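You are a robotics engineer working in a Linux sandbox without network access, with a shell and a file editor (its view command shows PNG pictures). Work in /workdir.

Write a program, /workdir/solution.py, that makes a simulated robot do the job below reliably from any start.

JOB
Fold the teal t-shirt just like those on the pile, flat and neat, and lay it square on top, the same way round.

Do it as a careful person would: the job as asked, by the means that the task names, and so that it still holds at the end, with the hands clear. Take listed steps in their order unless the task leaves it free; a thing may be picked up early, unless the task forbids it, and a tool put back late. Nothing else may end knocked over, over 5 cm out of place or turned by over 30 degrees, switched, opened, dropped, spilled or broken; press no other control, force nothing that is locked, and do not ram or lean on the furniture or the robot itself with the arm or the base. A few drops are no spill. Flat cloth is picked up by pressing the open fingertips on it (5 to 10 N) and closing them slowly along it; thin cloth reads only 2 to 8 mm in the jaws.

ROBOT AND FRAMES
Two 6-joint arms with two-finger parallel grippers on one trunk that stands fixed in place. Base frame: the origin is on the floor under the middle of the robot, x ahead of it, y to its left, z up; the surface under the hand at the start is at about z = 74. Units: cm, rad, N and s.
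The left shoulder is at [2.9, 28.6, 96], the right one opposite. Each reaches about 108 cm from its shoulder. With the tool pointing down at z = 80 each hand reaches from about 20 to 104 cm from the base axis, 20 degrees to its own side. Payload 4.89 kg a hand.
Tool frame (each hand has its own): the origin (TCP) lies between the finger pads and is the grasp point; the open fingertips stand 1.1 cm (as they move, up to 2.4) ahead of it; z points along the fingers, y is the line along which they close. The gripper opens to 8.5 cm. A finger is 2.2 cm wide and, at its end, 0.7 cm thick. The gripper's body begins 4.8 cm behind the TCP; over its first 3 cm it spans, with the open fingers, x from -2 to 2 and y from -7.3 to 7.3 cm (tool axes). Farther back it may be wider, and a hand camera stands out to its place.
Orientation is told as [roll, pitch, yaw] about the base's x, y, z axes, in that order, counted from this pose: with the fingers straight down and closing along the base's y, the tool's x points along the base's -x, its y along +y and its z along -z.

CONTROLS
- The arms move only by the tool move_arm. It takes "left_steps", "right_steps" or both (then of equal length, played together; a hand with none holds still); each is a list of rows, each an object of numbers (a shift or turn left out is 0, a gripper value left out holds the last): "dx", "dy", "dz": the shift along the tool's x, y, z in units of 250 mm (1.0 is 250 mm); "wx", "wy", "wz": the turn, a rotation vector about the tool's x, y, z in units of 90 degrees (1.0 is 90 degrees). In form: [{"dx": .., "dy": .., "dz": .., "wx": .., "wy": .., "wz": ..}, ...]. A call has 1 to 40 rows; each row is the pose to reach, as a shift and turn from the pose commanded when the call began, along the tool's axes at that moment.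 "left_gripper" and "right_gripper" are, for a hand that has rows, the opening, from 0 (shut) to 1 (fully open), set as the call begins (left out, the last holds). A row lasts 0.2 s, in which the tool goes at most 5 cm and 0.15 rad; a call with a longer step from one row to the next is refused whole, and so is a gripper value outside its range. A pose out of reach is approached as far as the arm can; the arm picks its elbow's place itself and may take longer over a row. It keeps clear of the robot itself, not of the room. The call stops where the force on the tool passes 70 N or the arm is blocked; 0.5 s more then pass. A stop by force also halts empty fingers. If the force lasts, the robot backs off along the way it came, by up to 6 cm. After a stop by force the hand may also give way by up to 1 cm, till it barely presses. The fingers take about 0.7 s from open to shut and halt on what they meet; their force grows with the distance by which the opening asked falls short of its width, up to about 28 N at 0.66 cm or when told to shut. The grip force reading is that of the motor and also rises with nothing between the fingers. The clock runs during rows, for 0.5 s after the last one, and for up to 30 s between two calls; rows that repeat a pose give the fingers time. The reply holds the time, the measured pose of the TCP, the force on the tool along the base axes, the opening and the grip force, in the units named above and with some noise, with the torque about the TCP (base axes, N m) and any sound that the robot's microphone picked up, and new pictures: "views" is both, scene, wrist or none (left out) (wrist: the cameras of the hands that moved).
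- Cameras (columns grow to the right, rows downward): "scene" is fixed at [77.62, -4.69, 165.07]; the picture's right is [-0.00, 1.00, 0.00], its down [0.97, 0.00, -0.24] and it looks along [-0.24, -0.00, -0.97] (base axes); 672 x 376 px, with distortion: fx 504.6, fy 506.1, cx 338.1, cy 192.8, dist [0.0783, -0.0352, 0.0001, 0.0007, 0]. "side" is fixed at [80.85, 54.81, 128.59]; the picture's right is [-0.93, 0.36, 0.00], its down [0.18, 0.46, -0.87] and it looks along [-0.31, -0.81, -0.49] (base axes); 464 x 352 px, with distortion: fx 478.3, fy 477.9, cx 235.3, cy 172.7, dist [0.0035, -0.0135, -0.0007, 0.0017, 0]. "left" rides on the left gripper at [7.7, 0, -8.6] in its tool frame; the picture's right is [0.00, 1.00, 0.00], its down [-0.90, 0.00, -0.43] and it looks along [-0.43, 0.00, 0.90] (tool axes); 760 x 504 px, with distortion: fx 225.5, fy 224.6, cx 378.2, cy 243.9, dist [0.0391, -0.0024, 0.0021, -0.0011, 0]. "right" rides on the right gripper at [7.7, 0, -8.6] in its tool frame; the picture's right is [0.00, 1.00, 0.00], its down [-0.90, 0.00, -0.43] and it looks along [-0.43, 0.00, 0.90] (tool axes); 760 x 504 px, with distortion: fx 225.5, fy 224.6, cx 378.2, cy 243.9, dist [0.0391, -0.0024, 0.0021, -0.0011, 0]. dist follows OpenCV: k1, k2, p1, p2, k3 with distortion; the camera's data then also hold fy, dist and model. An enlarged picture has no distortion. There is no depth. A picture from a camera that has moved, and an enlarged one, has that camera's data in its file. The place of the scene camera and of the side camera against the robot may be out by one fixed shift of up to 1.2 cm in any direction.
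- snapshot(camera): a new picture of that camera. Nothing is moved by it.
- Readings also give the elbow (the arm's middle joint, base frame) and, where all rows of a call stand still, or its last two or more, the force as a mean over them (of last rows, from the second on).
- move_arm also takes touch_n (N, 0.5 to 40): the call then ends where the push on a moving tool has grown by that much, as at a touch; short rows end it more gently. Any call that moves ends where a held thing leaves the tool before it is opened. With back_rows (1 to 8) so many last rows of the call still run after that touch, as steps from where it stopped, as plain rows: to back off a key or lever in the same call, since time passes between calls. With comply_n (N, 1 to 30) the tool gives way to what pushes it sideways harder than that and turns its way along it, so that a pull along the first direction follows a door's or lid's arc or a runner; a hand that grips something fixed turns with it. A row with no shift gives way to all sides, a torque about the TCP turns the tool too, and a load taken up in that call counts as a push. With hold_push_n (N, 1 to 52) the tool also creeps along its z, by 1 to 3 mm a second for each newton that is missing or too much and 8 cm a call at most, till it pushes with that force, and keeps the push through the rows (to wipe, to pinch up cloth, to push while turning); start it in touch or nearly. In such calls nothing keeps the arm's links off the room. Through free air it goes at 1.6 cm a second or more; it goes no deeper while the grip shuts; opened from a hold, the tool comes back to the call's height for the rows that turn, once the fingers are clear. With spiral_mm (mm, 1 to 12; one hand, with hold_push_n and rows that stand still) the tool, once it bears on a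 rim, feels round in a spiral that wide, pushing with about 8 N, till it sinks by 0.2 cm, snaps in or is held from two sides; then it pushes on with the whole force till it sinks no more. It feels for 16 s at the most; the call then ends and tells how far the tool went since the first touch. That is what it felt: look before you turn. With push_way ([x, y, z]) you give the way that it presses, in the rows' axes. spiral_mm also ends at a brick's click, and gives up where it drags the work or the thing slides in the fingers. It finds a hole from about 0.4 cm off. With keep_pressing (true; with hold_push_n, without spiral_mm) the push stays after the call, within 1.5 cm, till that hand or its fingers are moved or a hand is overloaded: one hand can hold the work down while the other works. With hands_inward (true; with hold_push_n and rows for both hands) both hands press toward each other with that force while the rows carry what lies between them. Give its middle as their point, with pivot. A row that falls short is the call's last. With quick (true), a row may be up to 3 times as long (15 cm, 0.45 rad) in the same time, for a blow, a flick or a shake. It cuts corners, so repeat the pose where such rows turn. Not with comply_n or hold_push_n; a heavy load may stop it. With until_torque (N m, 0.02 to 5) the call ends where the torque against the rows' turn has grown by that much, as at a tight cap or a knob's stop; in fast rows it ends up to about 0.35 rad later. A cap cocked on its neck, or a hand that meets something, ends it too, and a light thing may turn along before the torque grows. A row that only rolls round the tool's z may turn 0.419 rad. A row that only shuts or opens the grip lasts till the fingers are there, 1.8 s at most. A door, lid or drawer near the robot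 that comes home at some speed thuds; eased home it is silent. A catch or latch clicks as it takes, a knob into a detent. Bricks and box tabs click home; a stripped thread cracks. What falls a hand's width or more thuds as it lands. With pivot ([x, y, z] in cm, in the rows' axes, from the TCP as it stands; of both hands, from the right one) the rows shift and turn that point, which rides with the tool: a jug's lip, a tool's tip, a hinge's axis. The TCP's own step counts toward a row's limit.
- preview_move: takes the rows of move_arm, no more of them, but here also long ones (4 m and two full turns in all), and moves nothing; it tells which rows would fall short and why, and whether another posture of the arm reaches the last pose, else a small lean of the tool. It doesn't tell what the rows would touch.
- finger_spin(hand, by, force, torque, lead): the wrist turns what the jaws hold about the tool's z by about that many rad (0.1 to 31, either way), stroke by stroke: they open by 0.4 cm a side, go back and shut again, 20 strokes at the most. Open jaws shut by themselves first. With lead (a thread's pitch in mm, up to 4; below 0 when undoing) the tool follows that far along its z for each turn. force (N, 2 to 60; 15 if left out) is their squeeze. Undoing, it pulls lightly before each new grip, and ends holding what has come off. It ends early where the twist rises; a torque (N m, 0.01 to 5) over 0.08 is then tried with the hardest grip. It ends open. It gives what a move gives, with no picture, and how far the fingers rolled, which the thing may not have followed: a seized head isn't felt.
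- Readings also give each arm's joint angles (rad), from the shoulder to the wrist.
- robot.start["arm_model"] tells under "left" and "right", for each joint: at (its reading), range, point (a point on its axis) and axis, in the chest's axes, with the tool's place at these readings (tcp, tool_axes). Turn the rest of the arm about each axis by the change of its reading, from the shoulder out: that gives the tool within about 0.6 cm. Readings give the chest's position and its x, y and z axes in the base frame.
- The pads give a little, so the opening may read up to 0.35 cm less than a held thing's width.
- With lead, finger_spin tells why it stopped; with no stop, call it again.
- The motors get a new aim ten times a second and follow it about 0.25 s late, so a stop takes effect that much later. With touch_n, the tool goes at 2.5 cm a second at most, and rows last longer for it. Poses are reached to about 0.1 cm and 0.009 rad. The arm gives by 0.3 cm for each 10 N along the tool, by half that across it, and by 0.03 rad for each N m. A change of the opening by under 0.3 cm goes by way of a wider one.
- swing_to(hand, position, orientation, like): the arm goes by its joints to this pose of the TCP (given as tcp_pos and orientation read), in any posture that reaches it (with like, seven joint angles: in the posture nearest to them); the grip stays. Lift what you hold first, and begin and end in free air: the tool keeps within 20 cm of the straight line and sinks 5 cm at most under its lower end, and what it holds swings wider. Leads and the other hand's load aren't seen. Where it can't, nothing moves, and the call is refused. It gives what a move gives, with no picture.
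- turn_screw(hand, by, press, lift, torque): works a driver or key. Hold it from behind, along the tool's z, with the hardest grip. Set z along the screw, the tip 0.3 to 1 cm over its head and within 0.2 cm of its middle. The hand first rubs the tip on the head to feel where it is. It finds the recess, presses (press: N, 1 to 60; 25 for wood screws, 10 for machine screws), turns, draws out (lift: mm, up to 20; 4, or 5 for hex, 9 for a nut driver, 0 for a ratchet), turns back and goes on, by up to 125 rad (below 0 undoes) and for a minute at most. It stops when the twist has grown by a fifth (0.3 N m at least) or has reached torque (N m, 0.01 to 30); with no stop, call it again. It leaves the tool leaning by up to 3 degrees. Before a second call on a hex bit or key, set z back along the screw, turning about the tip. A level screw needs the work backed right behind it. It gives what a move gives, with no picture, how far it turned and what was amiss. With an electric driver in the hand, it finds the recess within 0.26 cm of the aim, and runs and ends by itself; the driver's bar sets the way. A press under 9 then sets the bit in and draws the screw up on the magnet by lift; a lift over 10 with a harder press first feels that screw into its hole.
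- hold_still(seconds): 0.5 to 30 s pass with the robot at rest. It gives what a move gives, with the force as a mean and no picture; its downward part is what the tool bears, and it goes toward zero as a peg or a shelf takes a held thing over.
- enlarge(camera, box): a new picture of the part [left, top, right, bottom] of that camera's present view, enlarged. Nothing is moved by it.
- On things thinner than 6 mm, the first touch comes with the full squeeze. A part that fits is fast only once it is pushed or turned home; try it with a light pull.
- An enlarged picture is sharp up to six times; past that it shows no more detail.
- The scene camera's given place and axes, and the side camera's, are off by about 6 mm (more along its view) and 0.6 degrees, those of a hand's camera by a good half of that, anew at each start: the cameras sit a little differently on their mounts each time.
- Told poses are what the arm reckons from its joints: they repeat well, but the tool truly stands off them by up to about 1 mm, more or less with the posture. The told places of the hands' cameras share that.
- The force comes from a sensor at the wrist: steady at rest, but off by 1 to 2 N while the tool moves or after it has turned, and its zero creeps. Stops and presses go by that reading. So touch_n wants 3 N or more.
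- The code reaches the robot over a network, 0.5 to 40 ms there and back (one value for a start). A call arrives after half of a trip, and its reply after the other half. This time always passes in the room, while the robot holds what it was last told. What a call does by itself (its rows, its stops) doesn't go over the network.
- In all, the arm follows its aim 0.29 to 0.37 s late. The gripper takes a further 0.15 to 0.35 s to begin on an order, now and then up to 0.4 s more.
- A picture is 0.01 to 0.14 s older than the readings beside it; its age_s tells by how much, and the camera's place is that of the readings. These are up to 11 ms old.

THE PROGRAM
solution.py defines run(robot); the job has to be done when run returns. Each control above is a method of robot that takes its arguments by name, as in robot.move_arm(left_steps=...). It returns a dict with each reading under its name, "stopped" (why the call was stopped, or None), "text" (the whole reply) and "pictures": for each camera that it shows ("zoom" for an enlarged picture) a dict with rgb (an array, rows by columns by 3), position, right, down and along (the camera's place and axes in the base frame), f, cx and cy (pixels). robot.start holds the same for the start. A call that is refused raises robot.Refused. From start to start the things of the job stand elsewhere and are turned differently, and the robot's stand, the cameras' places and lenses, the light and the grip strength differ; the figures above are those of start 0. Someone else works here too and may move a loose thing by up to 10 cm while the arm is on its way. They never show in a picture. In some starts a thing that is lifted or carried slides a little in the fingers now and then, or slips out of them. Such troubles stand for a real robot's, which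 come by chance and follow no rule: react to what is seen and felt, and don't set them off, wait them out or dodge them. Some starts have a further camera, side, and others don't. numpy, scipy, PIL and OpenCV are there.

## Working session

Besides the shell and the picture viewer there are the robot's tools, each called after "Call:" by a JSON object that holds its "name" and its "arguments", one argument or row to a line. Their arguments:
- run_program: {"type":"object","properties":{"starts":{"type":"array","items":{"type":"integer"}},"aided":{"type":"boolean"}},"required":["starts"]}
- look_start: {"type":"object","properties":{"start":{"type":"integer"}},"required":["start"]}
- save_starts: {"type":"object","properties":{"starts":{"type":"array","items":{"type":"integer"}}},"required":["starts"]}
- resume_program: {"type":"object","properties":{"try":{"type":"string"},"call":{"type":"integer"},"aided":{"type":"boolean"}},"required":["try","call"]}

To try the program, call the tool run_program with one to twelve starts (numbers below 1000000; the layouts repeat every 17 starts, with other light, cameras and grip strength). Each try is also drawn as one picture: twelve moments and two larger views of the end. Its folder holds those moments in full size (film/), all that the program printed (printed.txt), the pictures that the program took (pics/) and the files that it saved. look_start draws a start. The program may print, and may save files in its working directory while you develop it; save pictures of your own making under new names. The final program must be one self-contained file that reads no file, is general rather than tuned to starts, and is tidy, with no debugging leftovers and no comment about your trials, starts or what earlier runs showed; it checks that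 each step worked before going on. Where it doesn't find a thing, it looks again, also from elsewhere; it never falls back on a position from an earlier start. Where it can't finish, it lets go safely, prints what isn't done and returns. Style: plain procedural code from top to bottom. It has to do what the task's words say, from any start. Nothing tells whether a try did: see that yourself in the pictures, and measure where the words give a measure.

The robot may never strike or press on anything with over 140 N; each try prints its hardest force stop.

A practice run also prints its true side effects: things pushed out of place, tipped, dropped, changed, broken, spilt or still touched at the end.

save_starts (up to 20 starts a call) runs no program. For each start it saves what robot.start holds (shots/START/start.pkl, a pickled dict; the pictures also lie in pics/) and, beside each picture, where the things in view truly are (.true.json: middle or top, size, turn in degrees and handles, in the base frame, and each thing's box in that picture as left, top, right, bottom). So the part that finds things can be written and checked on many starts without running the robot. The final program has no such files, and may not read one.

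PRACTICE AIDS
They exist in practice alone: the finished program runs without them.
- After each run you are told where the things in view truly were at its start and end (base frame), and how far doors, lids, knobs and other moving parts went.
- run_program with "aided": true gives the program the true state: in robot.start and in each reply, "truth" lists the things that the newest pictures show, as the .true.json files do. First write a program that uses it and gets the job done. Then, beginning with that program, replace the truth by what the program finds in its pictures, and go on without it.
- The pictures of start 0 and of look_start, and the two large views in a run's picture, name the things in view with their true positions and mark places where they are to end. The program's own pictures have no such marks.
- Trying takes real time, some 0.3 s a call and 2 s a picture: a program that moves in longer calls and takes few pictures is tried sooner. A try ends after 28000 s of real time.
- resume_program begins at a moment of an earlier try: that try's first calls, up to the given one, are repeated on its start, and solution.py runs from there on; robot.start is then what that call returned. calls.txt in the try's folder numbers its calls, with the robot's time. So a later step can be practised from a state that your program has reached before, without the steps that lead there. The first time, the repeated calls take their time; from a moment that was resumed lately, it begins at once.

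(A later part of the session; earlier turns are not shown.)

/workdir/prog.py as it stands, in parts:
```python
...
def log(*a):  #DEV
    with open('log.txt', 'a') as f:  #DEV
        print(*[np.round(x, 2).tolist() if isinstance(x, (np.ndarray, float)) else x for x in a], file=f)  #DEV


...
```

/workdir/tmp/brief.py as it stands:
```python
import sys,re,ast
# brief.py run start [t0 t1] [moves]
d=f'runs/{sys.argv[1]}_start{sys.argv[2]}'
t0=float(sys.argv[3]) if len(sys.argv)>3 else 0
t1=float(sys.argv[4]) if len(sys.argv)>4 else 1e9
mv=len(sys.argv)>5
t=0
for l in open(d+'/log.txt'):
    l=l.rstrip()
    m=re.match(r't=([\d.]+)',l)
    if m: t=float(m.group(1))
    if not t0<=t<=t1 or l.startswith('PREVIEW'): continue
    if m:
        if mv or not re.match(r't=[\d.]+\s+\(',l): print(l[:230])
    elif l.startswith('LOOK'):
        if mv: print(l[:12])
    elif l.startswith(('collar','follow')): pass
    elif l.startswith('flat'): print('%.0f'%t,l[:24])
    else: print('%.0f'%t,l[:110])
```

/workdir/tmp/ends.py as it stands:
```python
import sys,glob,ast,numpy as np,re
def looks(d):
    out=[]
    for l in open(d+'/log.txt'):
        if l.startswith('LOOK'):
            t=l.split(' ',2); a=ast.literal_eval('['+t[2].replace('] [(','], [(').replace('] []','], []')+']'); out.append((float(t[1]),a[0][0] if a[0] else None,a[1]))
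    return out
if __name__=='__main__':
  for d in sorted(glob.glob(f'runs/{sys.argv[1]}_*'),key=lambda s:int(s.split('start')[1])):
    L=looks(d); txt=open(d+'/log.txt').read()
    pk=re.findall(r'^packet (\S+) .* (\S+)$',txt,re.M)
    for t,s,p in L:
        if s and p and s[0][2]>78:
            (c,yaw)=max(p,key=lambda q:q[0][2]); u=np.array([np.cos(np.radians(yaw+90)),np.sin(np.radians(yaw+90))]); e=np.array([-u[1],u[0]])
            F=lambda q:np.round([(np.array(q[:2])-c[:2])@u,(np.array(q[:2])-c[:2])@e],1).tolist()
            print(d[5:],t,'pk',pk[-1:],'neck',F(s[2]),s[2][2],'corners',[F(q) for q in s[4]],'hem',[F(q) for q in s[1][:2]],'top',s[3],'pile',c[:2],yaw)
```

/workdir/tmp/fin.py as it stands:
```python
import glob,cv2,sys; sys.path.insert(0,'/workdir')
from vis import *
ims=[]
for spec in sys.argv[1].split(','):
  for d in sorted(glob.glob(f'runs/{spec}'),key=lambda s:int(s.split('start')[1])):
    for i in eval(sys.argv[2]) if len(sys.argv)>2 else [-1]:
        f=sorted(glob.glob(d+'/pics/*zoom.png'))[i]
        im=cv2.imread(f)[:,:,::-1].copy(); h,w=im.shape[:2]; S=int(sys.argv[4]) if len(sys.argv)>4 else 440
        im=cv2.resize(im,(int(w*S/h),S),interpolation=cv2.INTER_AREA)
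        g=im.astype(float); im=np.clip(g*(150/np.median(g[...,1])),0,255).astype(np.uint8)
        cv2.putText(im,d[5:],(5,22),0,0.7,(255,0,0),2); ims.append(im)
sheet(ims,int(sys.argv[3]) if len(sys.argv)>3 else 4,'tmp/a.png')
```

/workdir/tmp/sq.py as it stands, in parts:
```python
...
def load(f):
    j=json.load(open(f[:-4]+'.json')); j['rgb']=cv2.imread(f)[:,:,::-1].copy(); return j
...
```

```bash
cd /workdir; for s in 102 103 104 105 107 108 109 111 114 115 116 117; do echo "== $s"; python3 tmp/brief.py 028 $s | grep -v 'PINCH\|the force on the tool changed\|side\|hem \|PILE\|end \[\|variant\|LEAN\|HANG' | sed -e 's/ \[.*\] \([0-9.]*\)$/ \1/' -e 's/flat \([0-9.]*\).*/flat \1/' -e 's/out of reach, approached as far as the arm can//' | cut -c1-110 | tr '\n' '|'; echo; done; python3 tmp/ends.py 028 | awk '{a[$1]=$0} END{for(k in a) print a[k]}' | sort | cut -c5-200
```

```text
== 102
32 tail 43.07|54 flat 31.91|85 tail 46.83|103 drape right 77.79 10.99|134 flat 31.97|156 flat 42.23|168 flat 41.23|180 flat 42.51|231 packet 23.38 18.94|264 END [1.37, 1.49] -0.11 3.1 1.09 -0.0|281 END [1.34, 1.58] -0.15 2.79 1.05 -0.02|
== 103
31 tail 41.57|57 flat 30.52|78 flat 41.11|90 flat 40.17|102 flat 41.73|162 packet 22.13 18.71|180 DROP lay_on_pile 2 ['right']|184 AGAIN|196 tail 28.61|219 tail 42.95|237 drape left 70.82 12.63|263 flat 31.23|284 flat 41.73|296 flat 41.36|312 flat 42.35|359 packet 22.82 18.42|394 END [0.44, 1.17] -0.19 2.06 1.06 -0.04|421 END [0.5, 1.34] 0.0 1.93 1.04 -0.02|t=427.8  right hand : row 15 (row 15: joint 3 at its end (1 is at the shoulder); short by 1.0 cm and 0.017 rad|t=428.7  right hand : row 1 (row 1: joint 3 at its end (1 is at the shoulder); short by 2.5 cm and 0.0 rad) ('|t=429.5  right hand : row 1 (row 1: joint 3 at its end (1 is at the shoulder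); short by 3.4 cm and 0.087 rad) |
== 104
33 tail 41.11|60 flat 29.76|89 tail 45.16|108 drape left 71.69 -8.17|t=121.9 stopped in row 10 (left hand): the force on the tool passed its limit  ('r', [56.89, -7.93, 90.28], [1|149 flat 31.12|174 flat 42.48|186 flat 41.64|198 flat 42.73|245 packet 22.43 18.78|278 END [1.63, 1.1] -0.91 1.6 1.11 -0.03|295 END [1.69, 1.1] -0.96 1.4 1.11 -0.03|
== 105
34 tail 41.22|50 DROP lay_toward_robot 1 ['left', 'right']|77 tail 44.11|102 flat 30.3|124 flat 40.43|141 tail 44.01|165 flat 30.51|188 flat 42.24|200 flat 40.44|217 flat 41.65|268 packet 21.7 18.23|300 END [0.94, 0.12] 0.68 1.86 1.03 0.02|318 END [1.08, 0.29] 0.62 1.81 1.05 0.01|
== 107
35 tail 41.21|52 drape right 68.23 -10.1|74 flat 30.62|95 flat 42.43|108 flat 41.3|120 flat 42.09|127 DROP fold_over 1 ['right']|136 AGAIN|157 tail 42.1|175 drape right 64.68 9.57|193 drape left 67.42 2.31|215 drape right 62.96 -11.49|236 drape left 69.59 9.16|258 drape right 70.23 -12.51|278 tail 44.29|296 drape right 74.59 9.16|332 flat 30.52|354 flat 41.98|371 tail 39.13|394 flat 30.33|416 flat 40.39|428 flat 40.01|440 flat 40.95|487 packet 22.83 18.5|519 END [1.34, 0.19] -0.59 1.73 1.09 -0.07|537 END [1.39, 0.56] -0.7 1.58 1.07 -0.09|
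== 108
33 tail 40.21|61 flat 30.24|81 flat 42.19|94 flat 41.33|106 flat 42.27|129 DROP fold_over 2 ['left']|137 AGAIN|158 tail 40.96|175 drape right 59.97 12.37|198 drape left 69.09 7.91|224 flat 31.17|247 flat 42.33|267 tail 37.11|288 tail 45.44|305 drape left 71.21 8.72|331 flat 29.77|356 flat 41.78|367 flat 40.69|381 flat 41.5|410 AGAIN|428 tail 38.73|451 drape right 69.31 7.91|478 drape right 67.88 12.85|505 drape right 69.08 10.26|
== 109
32 tail 41.11|58 flat 31.08|79 flat 42.44|91 flat 42.27|104 flat 43.12|141 DROP fold_over 3 ['left']|153 packet 37.52 24.64|153 AGAIN|175 tail 41.01|193 drape right 58.82 -1.76|215 drape left 71.0 11.93|238 flat 31.68|260 flat 41.43|277 tail 39.79|305 flat 31.26|327 flat 42.0|339 flat 39.98|355 flat 41.89|406 packet 23.0 19.77|442 END [2.48, 1.19] -0.57 1.85 1.1 -0.04|459 END [2.6, 1.24] -0.83 1.63 1.09 -0.07|
== 111
35 tail 41.78|58 flat 30.5|80 flat 42.32|92 flat 41.25|106 flat 42.49|154 packet 22.36 19.67|168 DROP lay_on_pile 1 ['left', 'right']|172 AGAIN|192 tail 32.74|211 tail 41.88|230 drape left 61.22 -2.9|252 drape right 65.92 -10.27|275 drape left 69.38 14.56|294 drape right 76.48 -10.06|321 flat 31.34|342 flat 41.94|353 flat 40.54|365 flat 41.8|413 packet 21.72 18.5|447 END [1.42, 0.83] -1.03 1.75 1.1 -0.05|465 END [1.37, 0.86] -0.96 1.61 1.09 -0.04|
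== 114
34 tail 41.95|57 flat 31.65|80 flat 42.51|96 flat 41.9|108 flat 42.52|158 packet 22.21 19.06|181 DROP lay_on_pile 2 ['left', 'right']|185 AGAIN|218 tail 22.31|239 tail 42.59|261 drape left 71.36 6.8|288 flat 30.87|311 flat 42.27|328 tail 42.23|352 flat 38.67|t=358.3 stopped in row 1 (left hand): the force on the tool passed its limit a ('l', [35.74, 18.72, 76.61], [-|365 flat 38.76|378 flat 41.98|429 packet 21.88 20.15|462 END [2.81, 1.46] 0.17 2.15 1.07 -0.0|480 END [2.94, 1.45] 0.09 2.15 1.06 -0.01|
== 115
34 tail 41.34|58 flat 29.94|80 flat 42.83|92 flat 41.6|106 flat 42.48|156 packet 22.76 19.23|177 DROP lay_on_pile 3 ['left']|181 AGAIN|194 tail 30.04|217 tail 42.02|t=221.6 stopped in row 1 (left hand): the held thing left the tool; the comman ('l', [37.21, 16.39, 76.74], [0|240 flat 30.78|261 flat 41.33|273 flat 40.49|285 flat 41.26|334 packet 22.37 19.96|365 END [1.71, 0.96] -0.13 1.72 1.07 -0.0|382 END [1.95, 0.92] 0.09 1.7 1.06 0.04|
== 116
32 tail 41.48|58 flat 32.39|81 flat 41.94|95 flat 41.61|107 flat 43.08|154 packet 23.74 19.07|176 DROP lay_on_pile 3 ['left', 'right']|180 AGAIN|212 tail 23.77|231 tail 40.48|253 drape left 70.15 -11.08|287 flat 29.83|308 flat 40.97|324 tail 41.51|351 flat 32.3|374 flat 42.14|386 flat 41.98|398 flat 42.68|447 packet 23.52 19.97|480 END [2.25, 1.76] -0.49 3.0 1.11 0.0|497 END [2.25, 1.74] -0.48 2.76 1.08 0.0|
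== 117
26 DROP drag_out 1 ['left']|52 tail 27.12|70 tail 39.73|94 flat 29.23|116 flat 41.86|127 flat 40.47|141 flat 41.5|176 AGAIN|195 tail 41.78|212 drape right 70.07 6.29|245 flat 30.41|266 flat 40.76|282 tail 36.66|305 tail 40.54|324 drape left 72.15 12.59|351 flat 31.61|384 tail 43.07|405 drape right 63.91 8.38|424 drape left 75.97 8.7|450 flat 30.58|473 flat 42.24|485 flat 41.76|501 flat 41.99|548 packet 22.17 17.99|t=572.6  right hand : row 2 (row 2: the arm would meet the other arm; short by 2.1 cm and 0.035 rad) ('l', [44|t=574.1  right hand : row 1 (row 1: the arm would meet the other arm; short by 2.0 cm and 0.0 rad) ('r', [42.7|583 END [1.45, 0.79] -0.13 1.08 1.01 -0.05|600 END [1.54, 0.75] 0.26 1.15 1.06 -0.0|
start102 286.8 pk [('23.38', '18.94')] neck [11.4, -0.6] 78.3 corners [[-10.7, 9.9], [-11.2, -8.2], [10.3, -9.3], [10.5, 9.2]] hem [[6.2, 6.8], [3.7, -4.7]] top 81.4 pile [74.4, 35.5] -89.0
start103 429.5 pk [('22.82', '18.42')] neck [10.3, -1.1] 78.3 corners [[-10.9, 9.1], [-11.6, -8.7], [9.5, -9.7], [9.7, 8.0]] hem [[6.6, 4.5], [5.2, -4.4]] top 81.5 pile [79.6, 44.5] -65.0
start104 300.6 pk [('22.43', '18.78')] neck [8.8, -0.2] 78.3 corners [[-12.3, 9.3], [-12.4, -8.5], [8.2, -9.0], [7.8, 9.2]] hem [[5.8, 6.5], [4.6, -2.6]] top 81.0 pile [61.9, 39.8] -79.0
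start105 323.1 pk [('21.7', '18.23')] neck [9.3, -0.2] 78.3 corners [[-11.0, -7.4], [9.4, -8.2], [8.7, 9.6], [-10.2, 9.8]] hem [[7.1, 5.3], [4.6, -6.2]] top 81.8 pile [72.1, 29.9] -121.0
start107 542.4 pk [('22.83', '18.5')] neck [9.5, -0.9] 78.3 corners [[-10.7, 8.9], [-11.8, -8.1], [8.4, -9.8], [9.3, 8.5]] hem [[7.3, 8.7], [3.4, -8.7]] top 81.4 pile [68.2, 44.6] -87.0
start109 465.0 pk [('23.0', '19.77')] neck [9.1, -1.1] 78.3 corners [[-12.7, -8.8], [7.4, -10.7], [9.3, 8.8], [-11.8, 10.0]] hem [[4.8, 5.9], [4.5, -5.1]] top 81.5 pile [66.5, 40.9] -114.0
start111 471.3 pk [('21.72', '18.5')] neck [9.0, -0.8] 78.3 corners [[-11.8, -8.7], [8.0, -8.7], [9.1, 9.3], [-11.3, 9.5]] hem [[5.8, 5.3], [5.0, -3.5]] top 81.4 pile [77.8, 37.1] -110.0
start114 485.6 pk [('21.88', '20.15')] neck [10.4, -0.7] 78.3 corners [[-11.7, 8.9], [-12.3, -9.6], [9.2, -10.3], [8.5, 9.2]] hem [[4.7, 6.0], [4.7, -5.9]] top 81.3 pile [70.5, 28.4] -73.0
start115 386.8 pk [('22.37', '19.96')] neck [10.0, 0.5] 78.3 corners [[-10.9, -10.2], [9.6, -9.2], [8.7, 7.9], [-11.8, 8.1]] hem [[4.7, 7.2], [6.6, -5.3]] top 81.4 pile [60.9, 33.8] -105.0
start116 502.7 pk [('23.52', '19.97')] neck [11.3, 0.2] 78.6 corners [[-10.7, 10.5], [-11.3, -8.9], [11.4, -7.7], [10.1, 9.9]] hem [[4.9, 5.7], [4.5, -4.2]] top 81.3 pile [57.1, 50.1] -91.0
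start117 605.7 pk [('22.17', '17.99')] neck [8.2, -0.5] 78.3 corners [[-12.7, -8.5], [8.3, -8.4], [7.6, 8.3], [-11.9, 8.3]] hem [[6.6, 5.9], [4.9, -5.7]] top 81.5 pile [57.3, 48.7] -100.0
```

```bash
cd /workdir && python3 tmp/fin.py '028_start102,028_start103,028_start104,028_start105,028_start107,028_start109,028_start111,028_start114,028_start115,028_start116,028_start117' '[-2,-1]' 6 250
```

```text
(no output)
```

View /workdir/tmp/a.png

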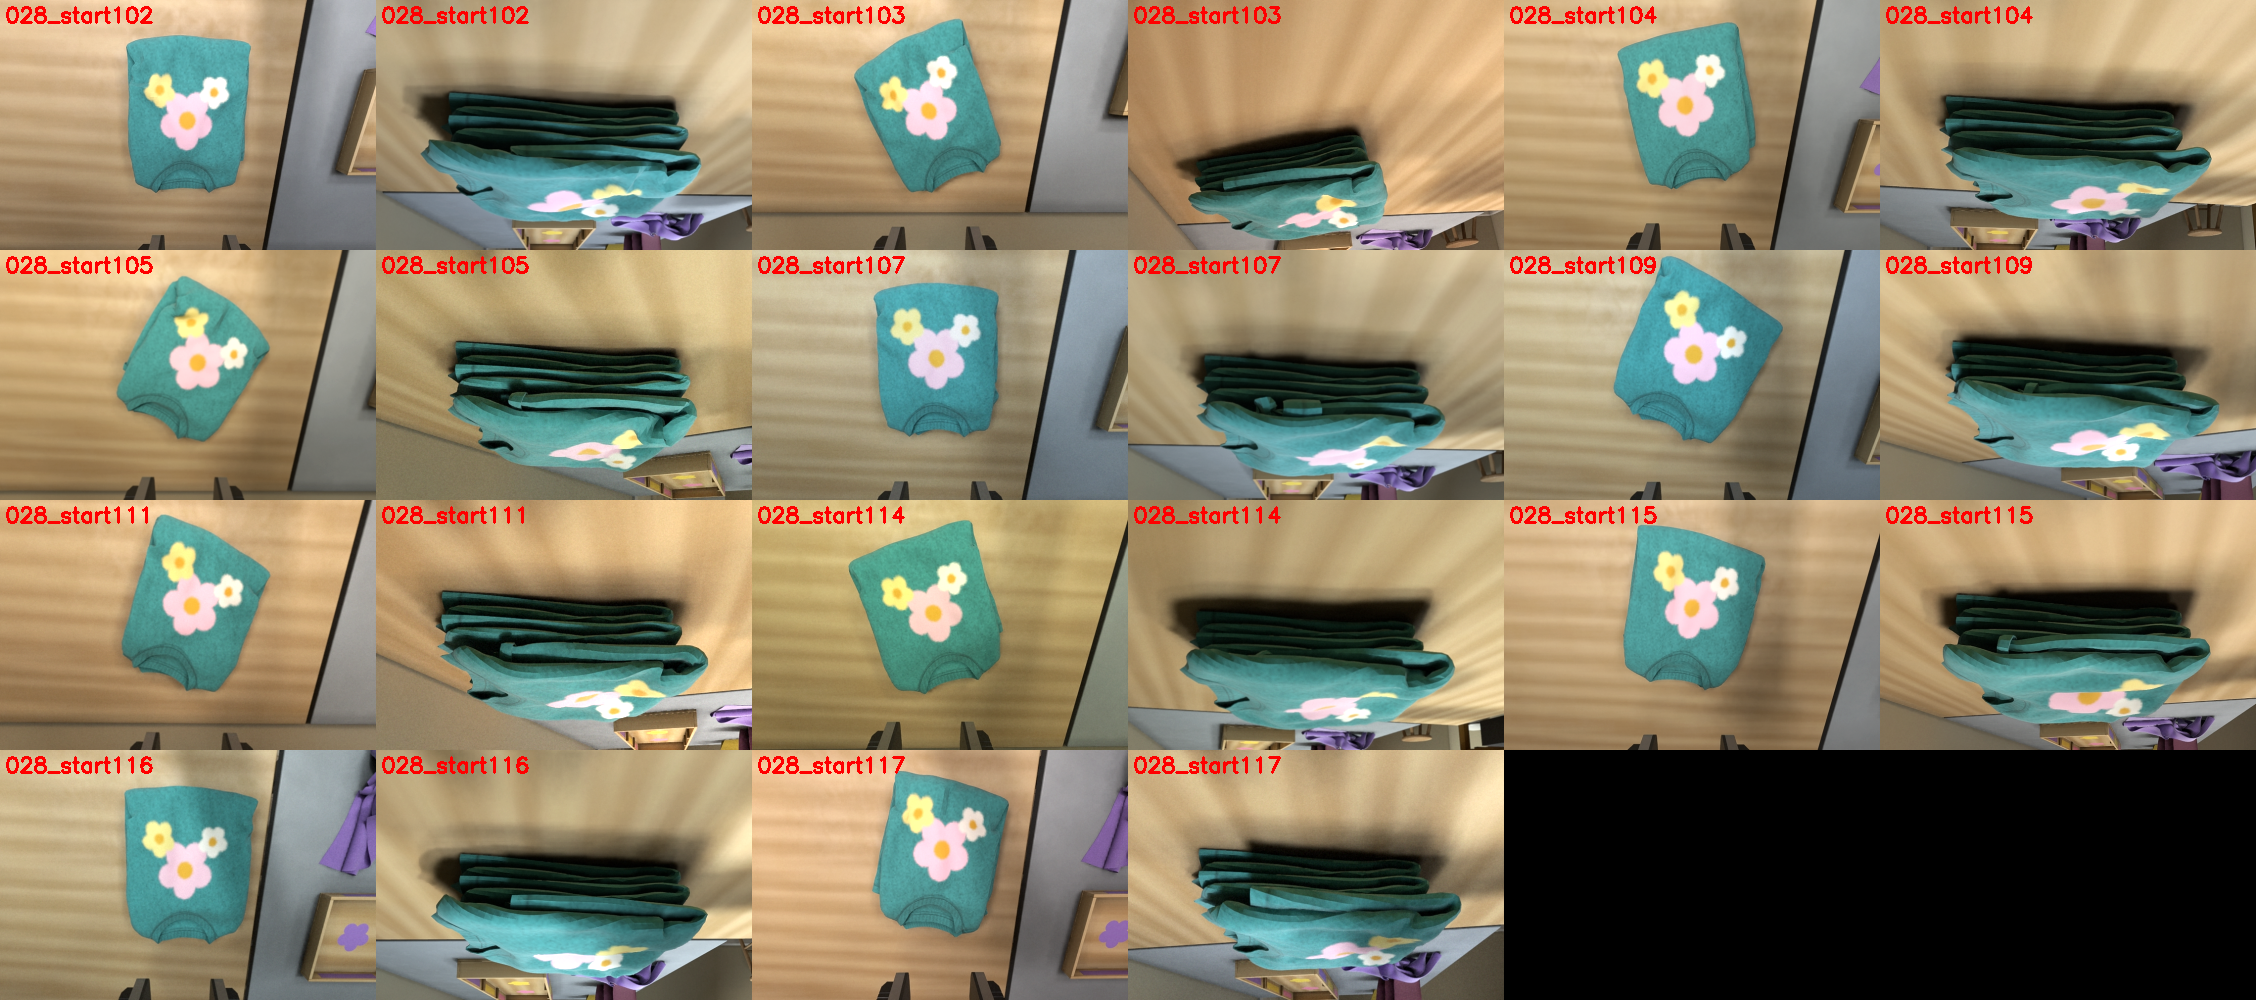

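```bash
cd /workdir && cat > tmp/reg.py <<'EOF'
import sys,re,ast,glob,numpy as np
R=[]
for run in sys.argv[1:]:
  for d in sorted(glob.glob(f'runs/{run}_start*'),key=lambda s:int(s.split('start')[1])):
    L=open(d+'/log.txt').read().split('\n'); tp=None; hang=None; pos=None
    for i,l in enumerate(L):
        if l.startswith('LOOK'):
            m=re.match(r'LOOK ([\d.]+) (\[.*\]) (\[\(.*\)\]|\[\])$',l)
            if not m: continue
            sh=ast.literal_eval(m.group(2)); ps=ast.literal_eval(m.group(3))
            top=[p for p in ps if p[0][2]>76.5 and p[0][2]<78]
            if top: tp=top[0]
            if sh: T=sh[0]
        if l.startswith('PILE') and 'MOVED' not in l:
            m=re.match(r'PILE (\[.*?\]) (\S+)',l); est=np.array(ast.literal_eval(m.group(1))); eyaw=float(m.group(2)); tp0=tp
        if l.startswith('packet'): pk=float(l.split()[1]); pw=float(l.split()[-1]); Tp=T
        if l.startswith('HANG'): hang=[float(x) for x in l.split()[1:4]]; n=0
        if l.startswith('END') and hang:
            a=np.radians(tp0[1]+90); u=np.array([np.cos(a),np.sin(a)]); e=np.array([-u[1],u[0]]); c=np.array(tp0[0][:2])
            cor=np.array(T[4])[:,:2]-c; al=cor@u; ac=cor@e; o=np.argsort(al)
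            neck=np.array(T[2][:2])-c
            pe=est-c
            R.append((run,int(d.split('start')[1]),pe[0],pe[1],pe@u,pe@e,(eyaw-tp0[1]),pk,hang[2],hang[1],al[o[:2]].mean(),ac[o[:2]].mean(),neck@u,neck@e,ac.max(),ac.min(),pw,tp0[1]))
            hang=None
A=np.array([r[2:] for r in R]); 
for r in R: print(r[0],r[1],' '.join('%6.2f'%x for x in r[2:]))
names='ex ey e_al e_ac eyaw pk len nearcmd near near_ac neck neck_ac left right pw yaw'.split(); D=dict(zip(names,A.T))
print({k:(round(v.mean(),2),round(v.std(),2)) for k,v in D.items()})
def fit(y,xs):
    X=np.c_[np.array([D[x] for x in xs]).T,np.ones(len(A))]; b=np.linalg.lstsq(X,y,rcond=None)[0]; print(xs,b.round(2),'sd',y.std().round(2),'->',(y-X@b).std().round(2))
fit(D['near']-D['nearcmd'],['e_al']); fit(D['near']-D['nearcmd'],['e_al','len']); fit(D['neck'],['e_al','len']); fit(D['near_ac'],['e_ac']); fit(D['neck_ac'],['e_ac']);fit(D['neck_ac'],['e_ac','yaw','eyaw'])
EOF
python3 tmp/reg.py 027 028; python3 tmp/brief.py 028 117 140 180 | cut -c1-200; python3 tmp/brief.py 028 108 378 412 | cut -c1-200; grep '^side' runs/028_start117/log.txt | head -2; grep '^side' runs/028_start108/log.txt | tail -2
```

```text
027 85  -0.39   0.26  -0.39   0.27   0.26  20.85  20.67  -7.28 -11.50   0.20   8.51   0.25  10.08  -8.21  18.26 -89.00
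027 86   0.33   0.10   0.34  -0.04   0.93  22.46  22.32  -8.11 -11.04   1.14  10.36   0.64   9.55  -7.33  18.26 -66.00
027 86   0.30   0.17   0.34   0.03   0.40  21.14  21.06  -7.48 -10.29   0.86  11.29  -0.21  10.16  -9.55  19.69 -66.00
027 88  -0.17  -0.11  -0.09  -0.18   0.56  22.14  21.98  -7.94 -10.88   0.34  10.17   0.16  10.16  -8.79  18.64 -121.00
027 90  -0.11   0.23  -0.10   0.24  -0.12  20.69  20.41  -7.15 -10.10   0.33  10.24  -1.44  10.33 -11.28  20.47 -87.00
027 92  -0.41  -0.23  -0.28  -0.38   0.70  21.85  21.51  -7.70 -10.87   0.20   9.12  -1.30   8.96  -8.57  17.66 -114.00
027 94   0.01   0.31  -0.10   0.29   0.82  21.06  20.88  -7.39 -10.50   0.49   8.32  -1.23  10.66  -8.14  18.74 -110.00
027 98  -0.11  -0.38  -0.01  -0.40   0.82  21.96  21.81  -7.86 -11.40  -0.52   9.89   0.58   9.10  -9.55  18.98 -105.00
027 99   0.17   0.17   0.17   0.17   0.00  22.29  22.09  -8.00 -10.80   0.20  10.10  -0.60   9.30  -9.50  19.05 -90.00
027 99   0.04   0.28   0.04   0.28   0.00  22.76  22.64  -8.27 -11.30   0.40  10.20  -1.00   9.60  -9.90  19.16 -90.00
027 100   0.24   0.41   0.17   0.45  -0.41  23.48  23.45  -8.67 -11.40   1.29  10.94  -0.41  10.27  -9.24  20.24 -100.00
028 102   0.53   0.46   0.54   0.45   0.54  23.38  23.22  -8.56 -10.54   0.73  11.39  -0.60   9.79  -9.28  18.94 -89.00
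028 103   0.07  -0.19  -0.01  -0.20   0.40  22.82  22.70  -8.30 -11.24   0.19  10.12  -1.11   9.04  -9.60  18.42 -66.00
028 104  -0.85  -0.15  -0.86   0.03  -0.30  22.43  22.27  -8.09 -12.08   0.42   8.78  -0.54   9.32  -9.37  18.78 -78.00
028 105   0.30   0.13   0.19   0.27   0.08  21.70  21.53  -7.72 -10.45   1.19   9.26  -0.27   9.77  -8.16  18.23 -121.00
028 107  -0.21  -0.01  -0.21   0.00   1.13  22.83  22.28  -8.09 -10.66   0.06   9.46  -1.00   8.85  -9.74  18.50 -87.00
028 109  -0.11   0.39  -0.26   0.31  -0.54  23.00  22.78  -8.34 -12.03   0.72   9.13  -1.08  10.23 -10.03  19.77 -114.00
028 111  -0.15   0.69  -0.38   0.60   0.19  21.72  21.67  -7.79 -11.56   0.48   8.95  -0.89   9.50  -8.77  18.50 -110.00
028 114  -0.34  -0.90  -0.59  -0.76   0.30  21.88  21.71  -7.81 -11.92  -0.33  10.36  -0.66   9.23 -10.31  20.15 -73.00
028 115   0.11   0.21   0.05   0.23   1.16  22.37  22.05  -7.98 -11.09  -1.11  10.01   0.51   8.10 -10.27  19.96 -105.00
028 116   0.30  -0.08   0.30  -0.08   0.00  23.52  23.40  -8.65 -10.95   0.90  11.20  -0.10  10.60  -8.80  19.97 -90.00
028 117  -0.57  -0.24  -0.52  -0.34   0.79  22.17  22.05  -7.97 -11.82  -0.05   8.11  -0.50   8.38  -8.51  17.99 -100.00
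{'ex': (np.float64(-0.05), np.float64(0.33)), 'ey': (np.float64(0.07), np.float64(0.33)), 'e_al': (np.float64(-0.07), np.float64(0.33)), 'e_ac': (np.float64(0.06), np.float64(0.32)), 'eyaw': (np.float64(0.35), np.float64(0.47)), 'pk': (np.float64(22.2), np.float64(0.8)), 'len': (np.float64(22.02), np.float64(0.81)), 'nearcmd': (np.float64(-7.96), np.float64(0.41)), 'near': (np.float64(-11.11), np.float64(0.56)), 'near_ac': (np.float64(0.37), np.float64(0.55)), 'neck': (np.float64(9.81), np.float64(0.93)), 'neck_ac': (np.float64(-0.49), np.float64(0.61)), 'left': (np.float64(9.59), np.float64(0.67)), 'right': (np.float64(-9.22), np.float64(0.87)), 'pw': (np.float64(19.02), np.float64(0.79)), 'yaw': (np.float64(-94.14), np.float64(16.96))}
['e_al'] [ 1.45 -3.04] sd 0.58 -> 0.31
['e_al', 'len'] [ 1.37  0.12 -5.64] sd 0.58 -> 0.3
['e_al', 'len'] [1.8  0.28 3.8 ] sd 0.93 -> 0.62
['e_ac'] [0.72 0.33] sd 0.55 -> 0.5
['e_ac'] [-0.26 -0.48] sd 0.61 -> 0.61
['e_ac', 'yaw', 'eyaw'] [-0.05  0.    0.39 -0.51] sd 0.61 -> 0.58
141 hem 0.48 [74.0, -0.07] [-1.0, -0.0] 1350.84
141 flat 41.5 -0.04 -0.02 [1
141 PINCH ('left', [42.0, 18.5], 0.02) ('right', [71.5, 15.0], 0.02)
160 side [8.47, 8.52, 8.81, 8.85, 8.9, 8.95, 8.98, 8.79, 8.83, 8.76, 8.64, 8.45, 8.27, 8.32, 8.36, 8.41, 8.7, 8.66
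160 PINCH ('right', [41.0, -20.0], 0.02) ('left', [72.8, -14.2], 0.02)
176 side [7.29, 7.52, 7.93, 8.13, 8.36, 8.35, 8.53, 8.51, 8.69, 8.66, 8.83, 8.82, 8.78, 8.73, 8.68, 8.64, 8.59, 8.
176 AGAIN
177 hem 4.49 [64.5, 8.84] [0.01, -1.0] 708.03
179 end [21.47, -5.78] [-0.86, 0.51]
179 PINCH ('left', [73.3, -4.5], -0.54)
381 hem 0.59 [74.75, 0.08] [-1.0, 0.0] 1331.66
381 flat 41.5 -0.07 -0.03 [1
381 PINCH ('left', [41.8, 20.0], 0.03) ('right', [72.8, 15.8], 0.03)
396 side [10.03, 10.18, 10.24, 10.31, 10.37, 10.39, 10.26, 10.29, 10.14, 10.1, 9.97, 9.75, 9.63, 9.73, 9.68, 9.61,
396 PINCH ('right', [42.0, -19.0], 0.03) ('left', [73.0, -14.0], 0.03)
410 side [7.14, 7.33, 7.67, 7.85, 7.93, 8.09, 8.2, 8.24, 8.17, 8.1, 8.24, 8.22, 8.2, 8.33, 8.28, 8.21, 8.14, 8.08]
410 AGAIN
412 hem 4.89 [64.45, 10.72] [0.02, -1.0] 743.72
side [8.47, 8.52, 8.81, 8.85, 8.9, 8.95, 8.98, 8.79, 8.83, 8.76, 8.64, 8.45, 8.27, 8.32, 8.36, 8.41, 8.7, 8.66]
side [7.29, 7.52, 7.93, 8.13, 8.36, 8.35, 8.53, 8.51, 8.69, 8.66, 8.83, 8.82, 8.78, 8.73, 8.68, 8.64, 8.59, 8.54]
side [10.03, 10.18, 10.24, 10.31, 10.37, 10.39, 10.26, 10.29, 10.14, 10.1, 9.97, 9.75, 9.63, 9.73, 9.68, 9.61, 9.63, 9.43]
side [7.14, 7.33, 7.67, 7.85, 7.93, 8.09, 8.2, 8.24, 8.17, 8.1, 8.24, 8.22, 8.2, 8.33, 8.28, 8.21, 8.14, 8.08]
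```

```bash
cd /workdir && python3 tmp/brief.py 028 104 107 146 m | cut -c1-200; python3 tmp/brief.py 028 114 352 362 m | cut -c1-220;  python3 tmp/brief.py 028 117 566 580 m | cut -c1-330; python3 - <<'EOF'
import pickle
s=pickle.load(open('/workdir/shots/0/start.pkl','rb'))
print([j['range'] for j in s['arm_model']['left']['joints']] if 'joints' in s['arm_model']['left'] else s['arm_model']['left'])
print({k:v for k,v in s['pictures']['left'].items() if k!='rgb'})
EOF
sed -n 60,80p fake2.py
```

```text
t=108.0  ('l', [51.99, 6.01, 116.28], [-0.4, -0.1, -0.6], 3.48, 0.1)
LOOK 108.0 [
108 hem 3.12 [32.01, 0.41] [1.0, 0.05] 724.75
108 drape left 71.69 -8.17
108 PINCH ('left', [35.9, 22.7], -0.53)
t=111.6  ('l', [35.81, 22.82, 76.43], [-1.4, 0.7, 7.4], 4.0, 1.0)
t=117.2  ('l', [35.74, 22.79, 76.7], [-2.9, 0.4, 1.2], 0.36, 3.9)
t=118.7  ('r', [35.05, -24.26, 78.37], [-0.5, -0.3, -0.1], 3.56, 0.1)
119 PINCH ('right', [56.8, -8.0], 1.1)
t=121.9 stopped in row 10 (left hand): the force on the tool passed its limit  ('r', [56.89, -7.93, 90.28], [1.4, -0.3, 0.4], 3.56, 0.1)
t=124.0  ('r', [56.92, -7.96, 76.43], [1.5, -1.4, 8.2], 4.08, 0.7)
t=129.6  ('r', [56.92, -7.9, 76.61], [0.8, 0.0, 11.8], 0.4, 12.6)
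t=132.9  ('l', [58.03, 17.49, 114.66], [-0.9, 0.5, -0.1], 0.36, 3.5) ('r', [58.1, -17.6, 114.35], [1.2, 0.3, -0.2], 0.36, 11.1)
t=136.9 stopped in row 2 (right hand): the force on the tool changed by as muc ('l', [58.04, 24.94, 114.64], [0.3, -2.9, -0.6], 0.24, 31.8) ('r', [58.07, -25.02, 114.29], [-0.1, 2.4, -0.3], 0.36, 12.6
t=140.2  ('l', [34.98, 24.53, 78.47], [0.7, -1.9, 0.8], 0.24, 32.3) ('r', [35.09, -24.56, 78.46], [0.0, 1.6, -0.4], 0.36, 12.0)
t=141.7  ('l', [34.99, 24.52, 78.47], [0.7, -0.2, 0.2], 3.56, 0.1)
t=144.7  ('l', [52.08, 6.0, 116.37], [0.6, -1.2, -0.1], 3.56, 0.0)
LOOK 144.7 [
145 hem 0.61 [62.06, -4.03] [-1.0, -0.04] 989.47
t=355.3  ('l', [35.66, 18.75, 76.47], [-3.5, -3.9, 4.6], 3.6, 1.5) ('r', [34.44, -28.42, 76.49], [-1.8, 0.3, 11.6], 3.56, 1.0)
t=358.3 stopped in row 1 (left hand): the force on the tool passed its limit a ('l', [35.74, 18.72, 76.61], [-4.0, -4.6, 5.1], 0.28, 27.5) ('r', [34.4, -28.41, 76.71], [-0.1, -0.4, 1.2], 0.2, 41.5)
t=359.2  ('l', [35.75, 18.7, 77.51], [-2.8, -4.1, -5.0], 0.28, 27.1) ('r', [34.49, -28.54, 77.6], [-0.3, 0.3, 0.2], 0.2, 40.7)
t=360.8 stopped in row 1 (left hand): the force on the tool changed by as much ('l', [35.85, 19.96, 77.57], [0.8, -3.6, -0.6], 0.28, 27.3) ('r', [34.5, -29.59, 77.63], [0.6, 2.5, 0.0], 0.2, 40.5)
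t=567.0  ('l', [65.43, 54.44, 100.06], [1.9, 3.8, -0.6], 0.72, 28.7) ('r', [63.02, 40.22, 99.84], [-1.2, 3.2, 0.6], 0.75, 24.8)
567 HANG 9.52 -7.97 22.05 [[[67.6, 46.6, 93.7], [70.0, 46.2, 82.8]]]
567 LEAN 0.65
t=570.3  ('l', [48.86, 57.14, 81.71], [3.2, 2.7, 2.4], 0.75, 28.9) ('r', [46.44, 42.85, 81.46], [-0.4, 2.7, 3.4], 0.75, 25.1)
t=571.5  ('l', [48.8, 57.2, 81.62], [2.7, 5.1, -0.9], 2.56, 0.2) ('r', [46.37, 42.78, 81.39], [-2.2, 0.2, 1.1], 2.48, 0.0)
t=572.6  right hand out of reach, approached as far as the arm can: row 2 (row 2: the arm would meet the other arm; short by 2.1 cm and 0.035 rad) ('l', [44.32, 59.91, 82.07], [2.3, 4.4, -0.8], 2.56, 0.0) ('r', [43.32, 42.05, 81.5
t=574.1  right hand out of reach, approached as far as the arm can: row 1 (row 1: the arm would meet the other arm; short by 2.0 cm and 0.0 rad) ('r', [42.75, 41.57, 82.27], [-2.2, 0.2, 0.6], 3.48, 0.1)
t=575.4  ('r', [47.73, 36.51, 90.23], [-2.8, 0.2, 1.8], 3.48, 0.0)
t=579.5  ('r', [45.2, -36.03, 104.22], [0.0, 1.6, 0.5], 3.48, 0.0)
{'at': [0.22515, 0.06336, 0.0, 1.62717, 1.69053, 1.57097, 0.22619], 'range': [[-2.96706, 2.96706], [-1.65806, 1.95477], [0.0, 0.0], [0.03491, 2.86234], [-1.15192, 4.76475], [-2.96706, 2.96706], [-3.05433, 3.05433]], 'point': [[6.0, 42.0, 0.0], [2.92, 28.55, 0.0], [2.92, 28.55, 0.0], [8.46, 40.72, 42.41], [46.4, 32.03, 37.74], [43.56, 19.65, 37.74], [53.31, 17.42, 27.74]], 'axis': [[0.0, 0.0, -1.0], [0.2233, 0.9747, 0.0], [0.0, 0.0, 0.0], [0.2233, 0.9747, 0.0], [-0.2233, -0.9747, 0.0], [0.9747, -0.2233, 0.0], [-0.0001, -0.0002, 1.0]], 'slides': [False, False, False, False, False, False, False], 'tcp': [53.31, 17.42, 13.53], 'tool_axes': [[-1.0, -0.001, -0.0001], [-0.001, 1.0, 0.0002], [0.0001, 0.0002, -1.0]]}
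{'position': array([ 45.51,  17.53, 118.13]), 'right': array([-2.e-04,  1.e+00, -2.e-04]), 'down': array([9.035e-01, 3.000e-04, 4.286e-01]), 'along': array([ 4.286e-01, -1.000e-04, -9.035e-01]), 'f': 225.5, 'cx': 378.2, 'cy': 243.9, 'fy': 224.6, 'dist': array([ 0.0391, -0.0024,  0.0021, -0.0011,  0.    ]), 'model': 'radial', 'age_s': 0.05}
        assert all(len(v)<=40 for v in a.values()); return dict(text='')
    def enlarge(s,**a): return dict(s.st)
    def snapshot(s,camera): return dict(s.st,pictures={camera:s.picture(camera)} if camera in ('left','right') else {})
if __name__=='__main__':
    import importlib, solution
    os.chdir('/workdir/tmp'); open('log.txt','w')
    for n in map(int,sys.argv[1].split(',')):
        importlib.reload(solution); f=Fake(n,{3:-5,12:-5}.get(n,0)); solution.run(f); print(n,f.n,'calls')
```

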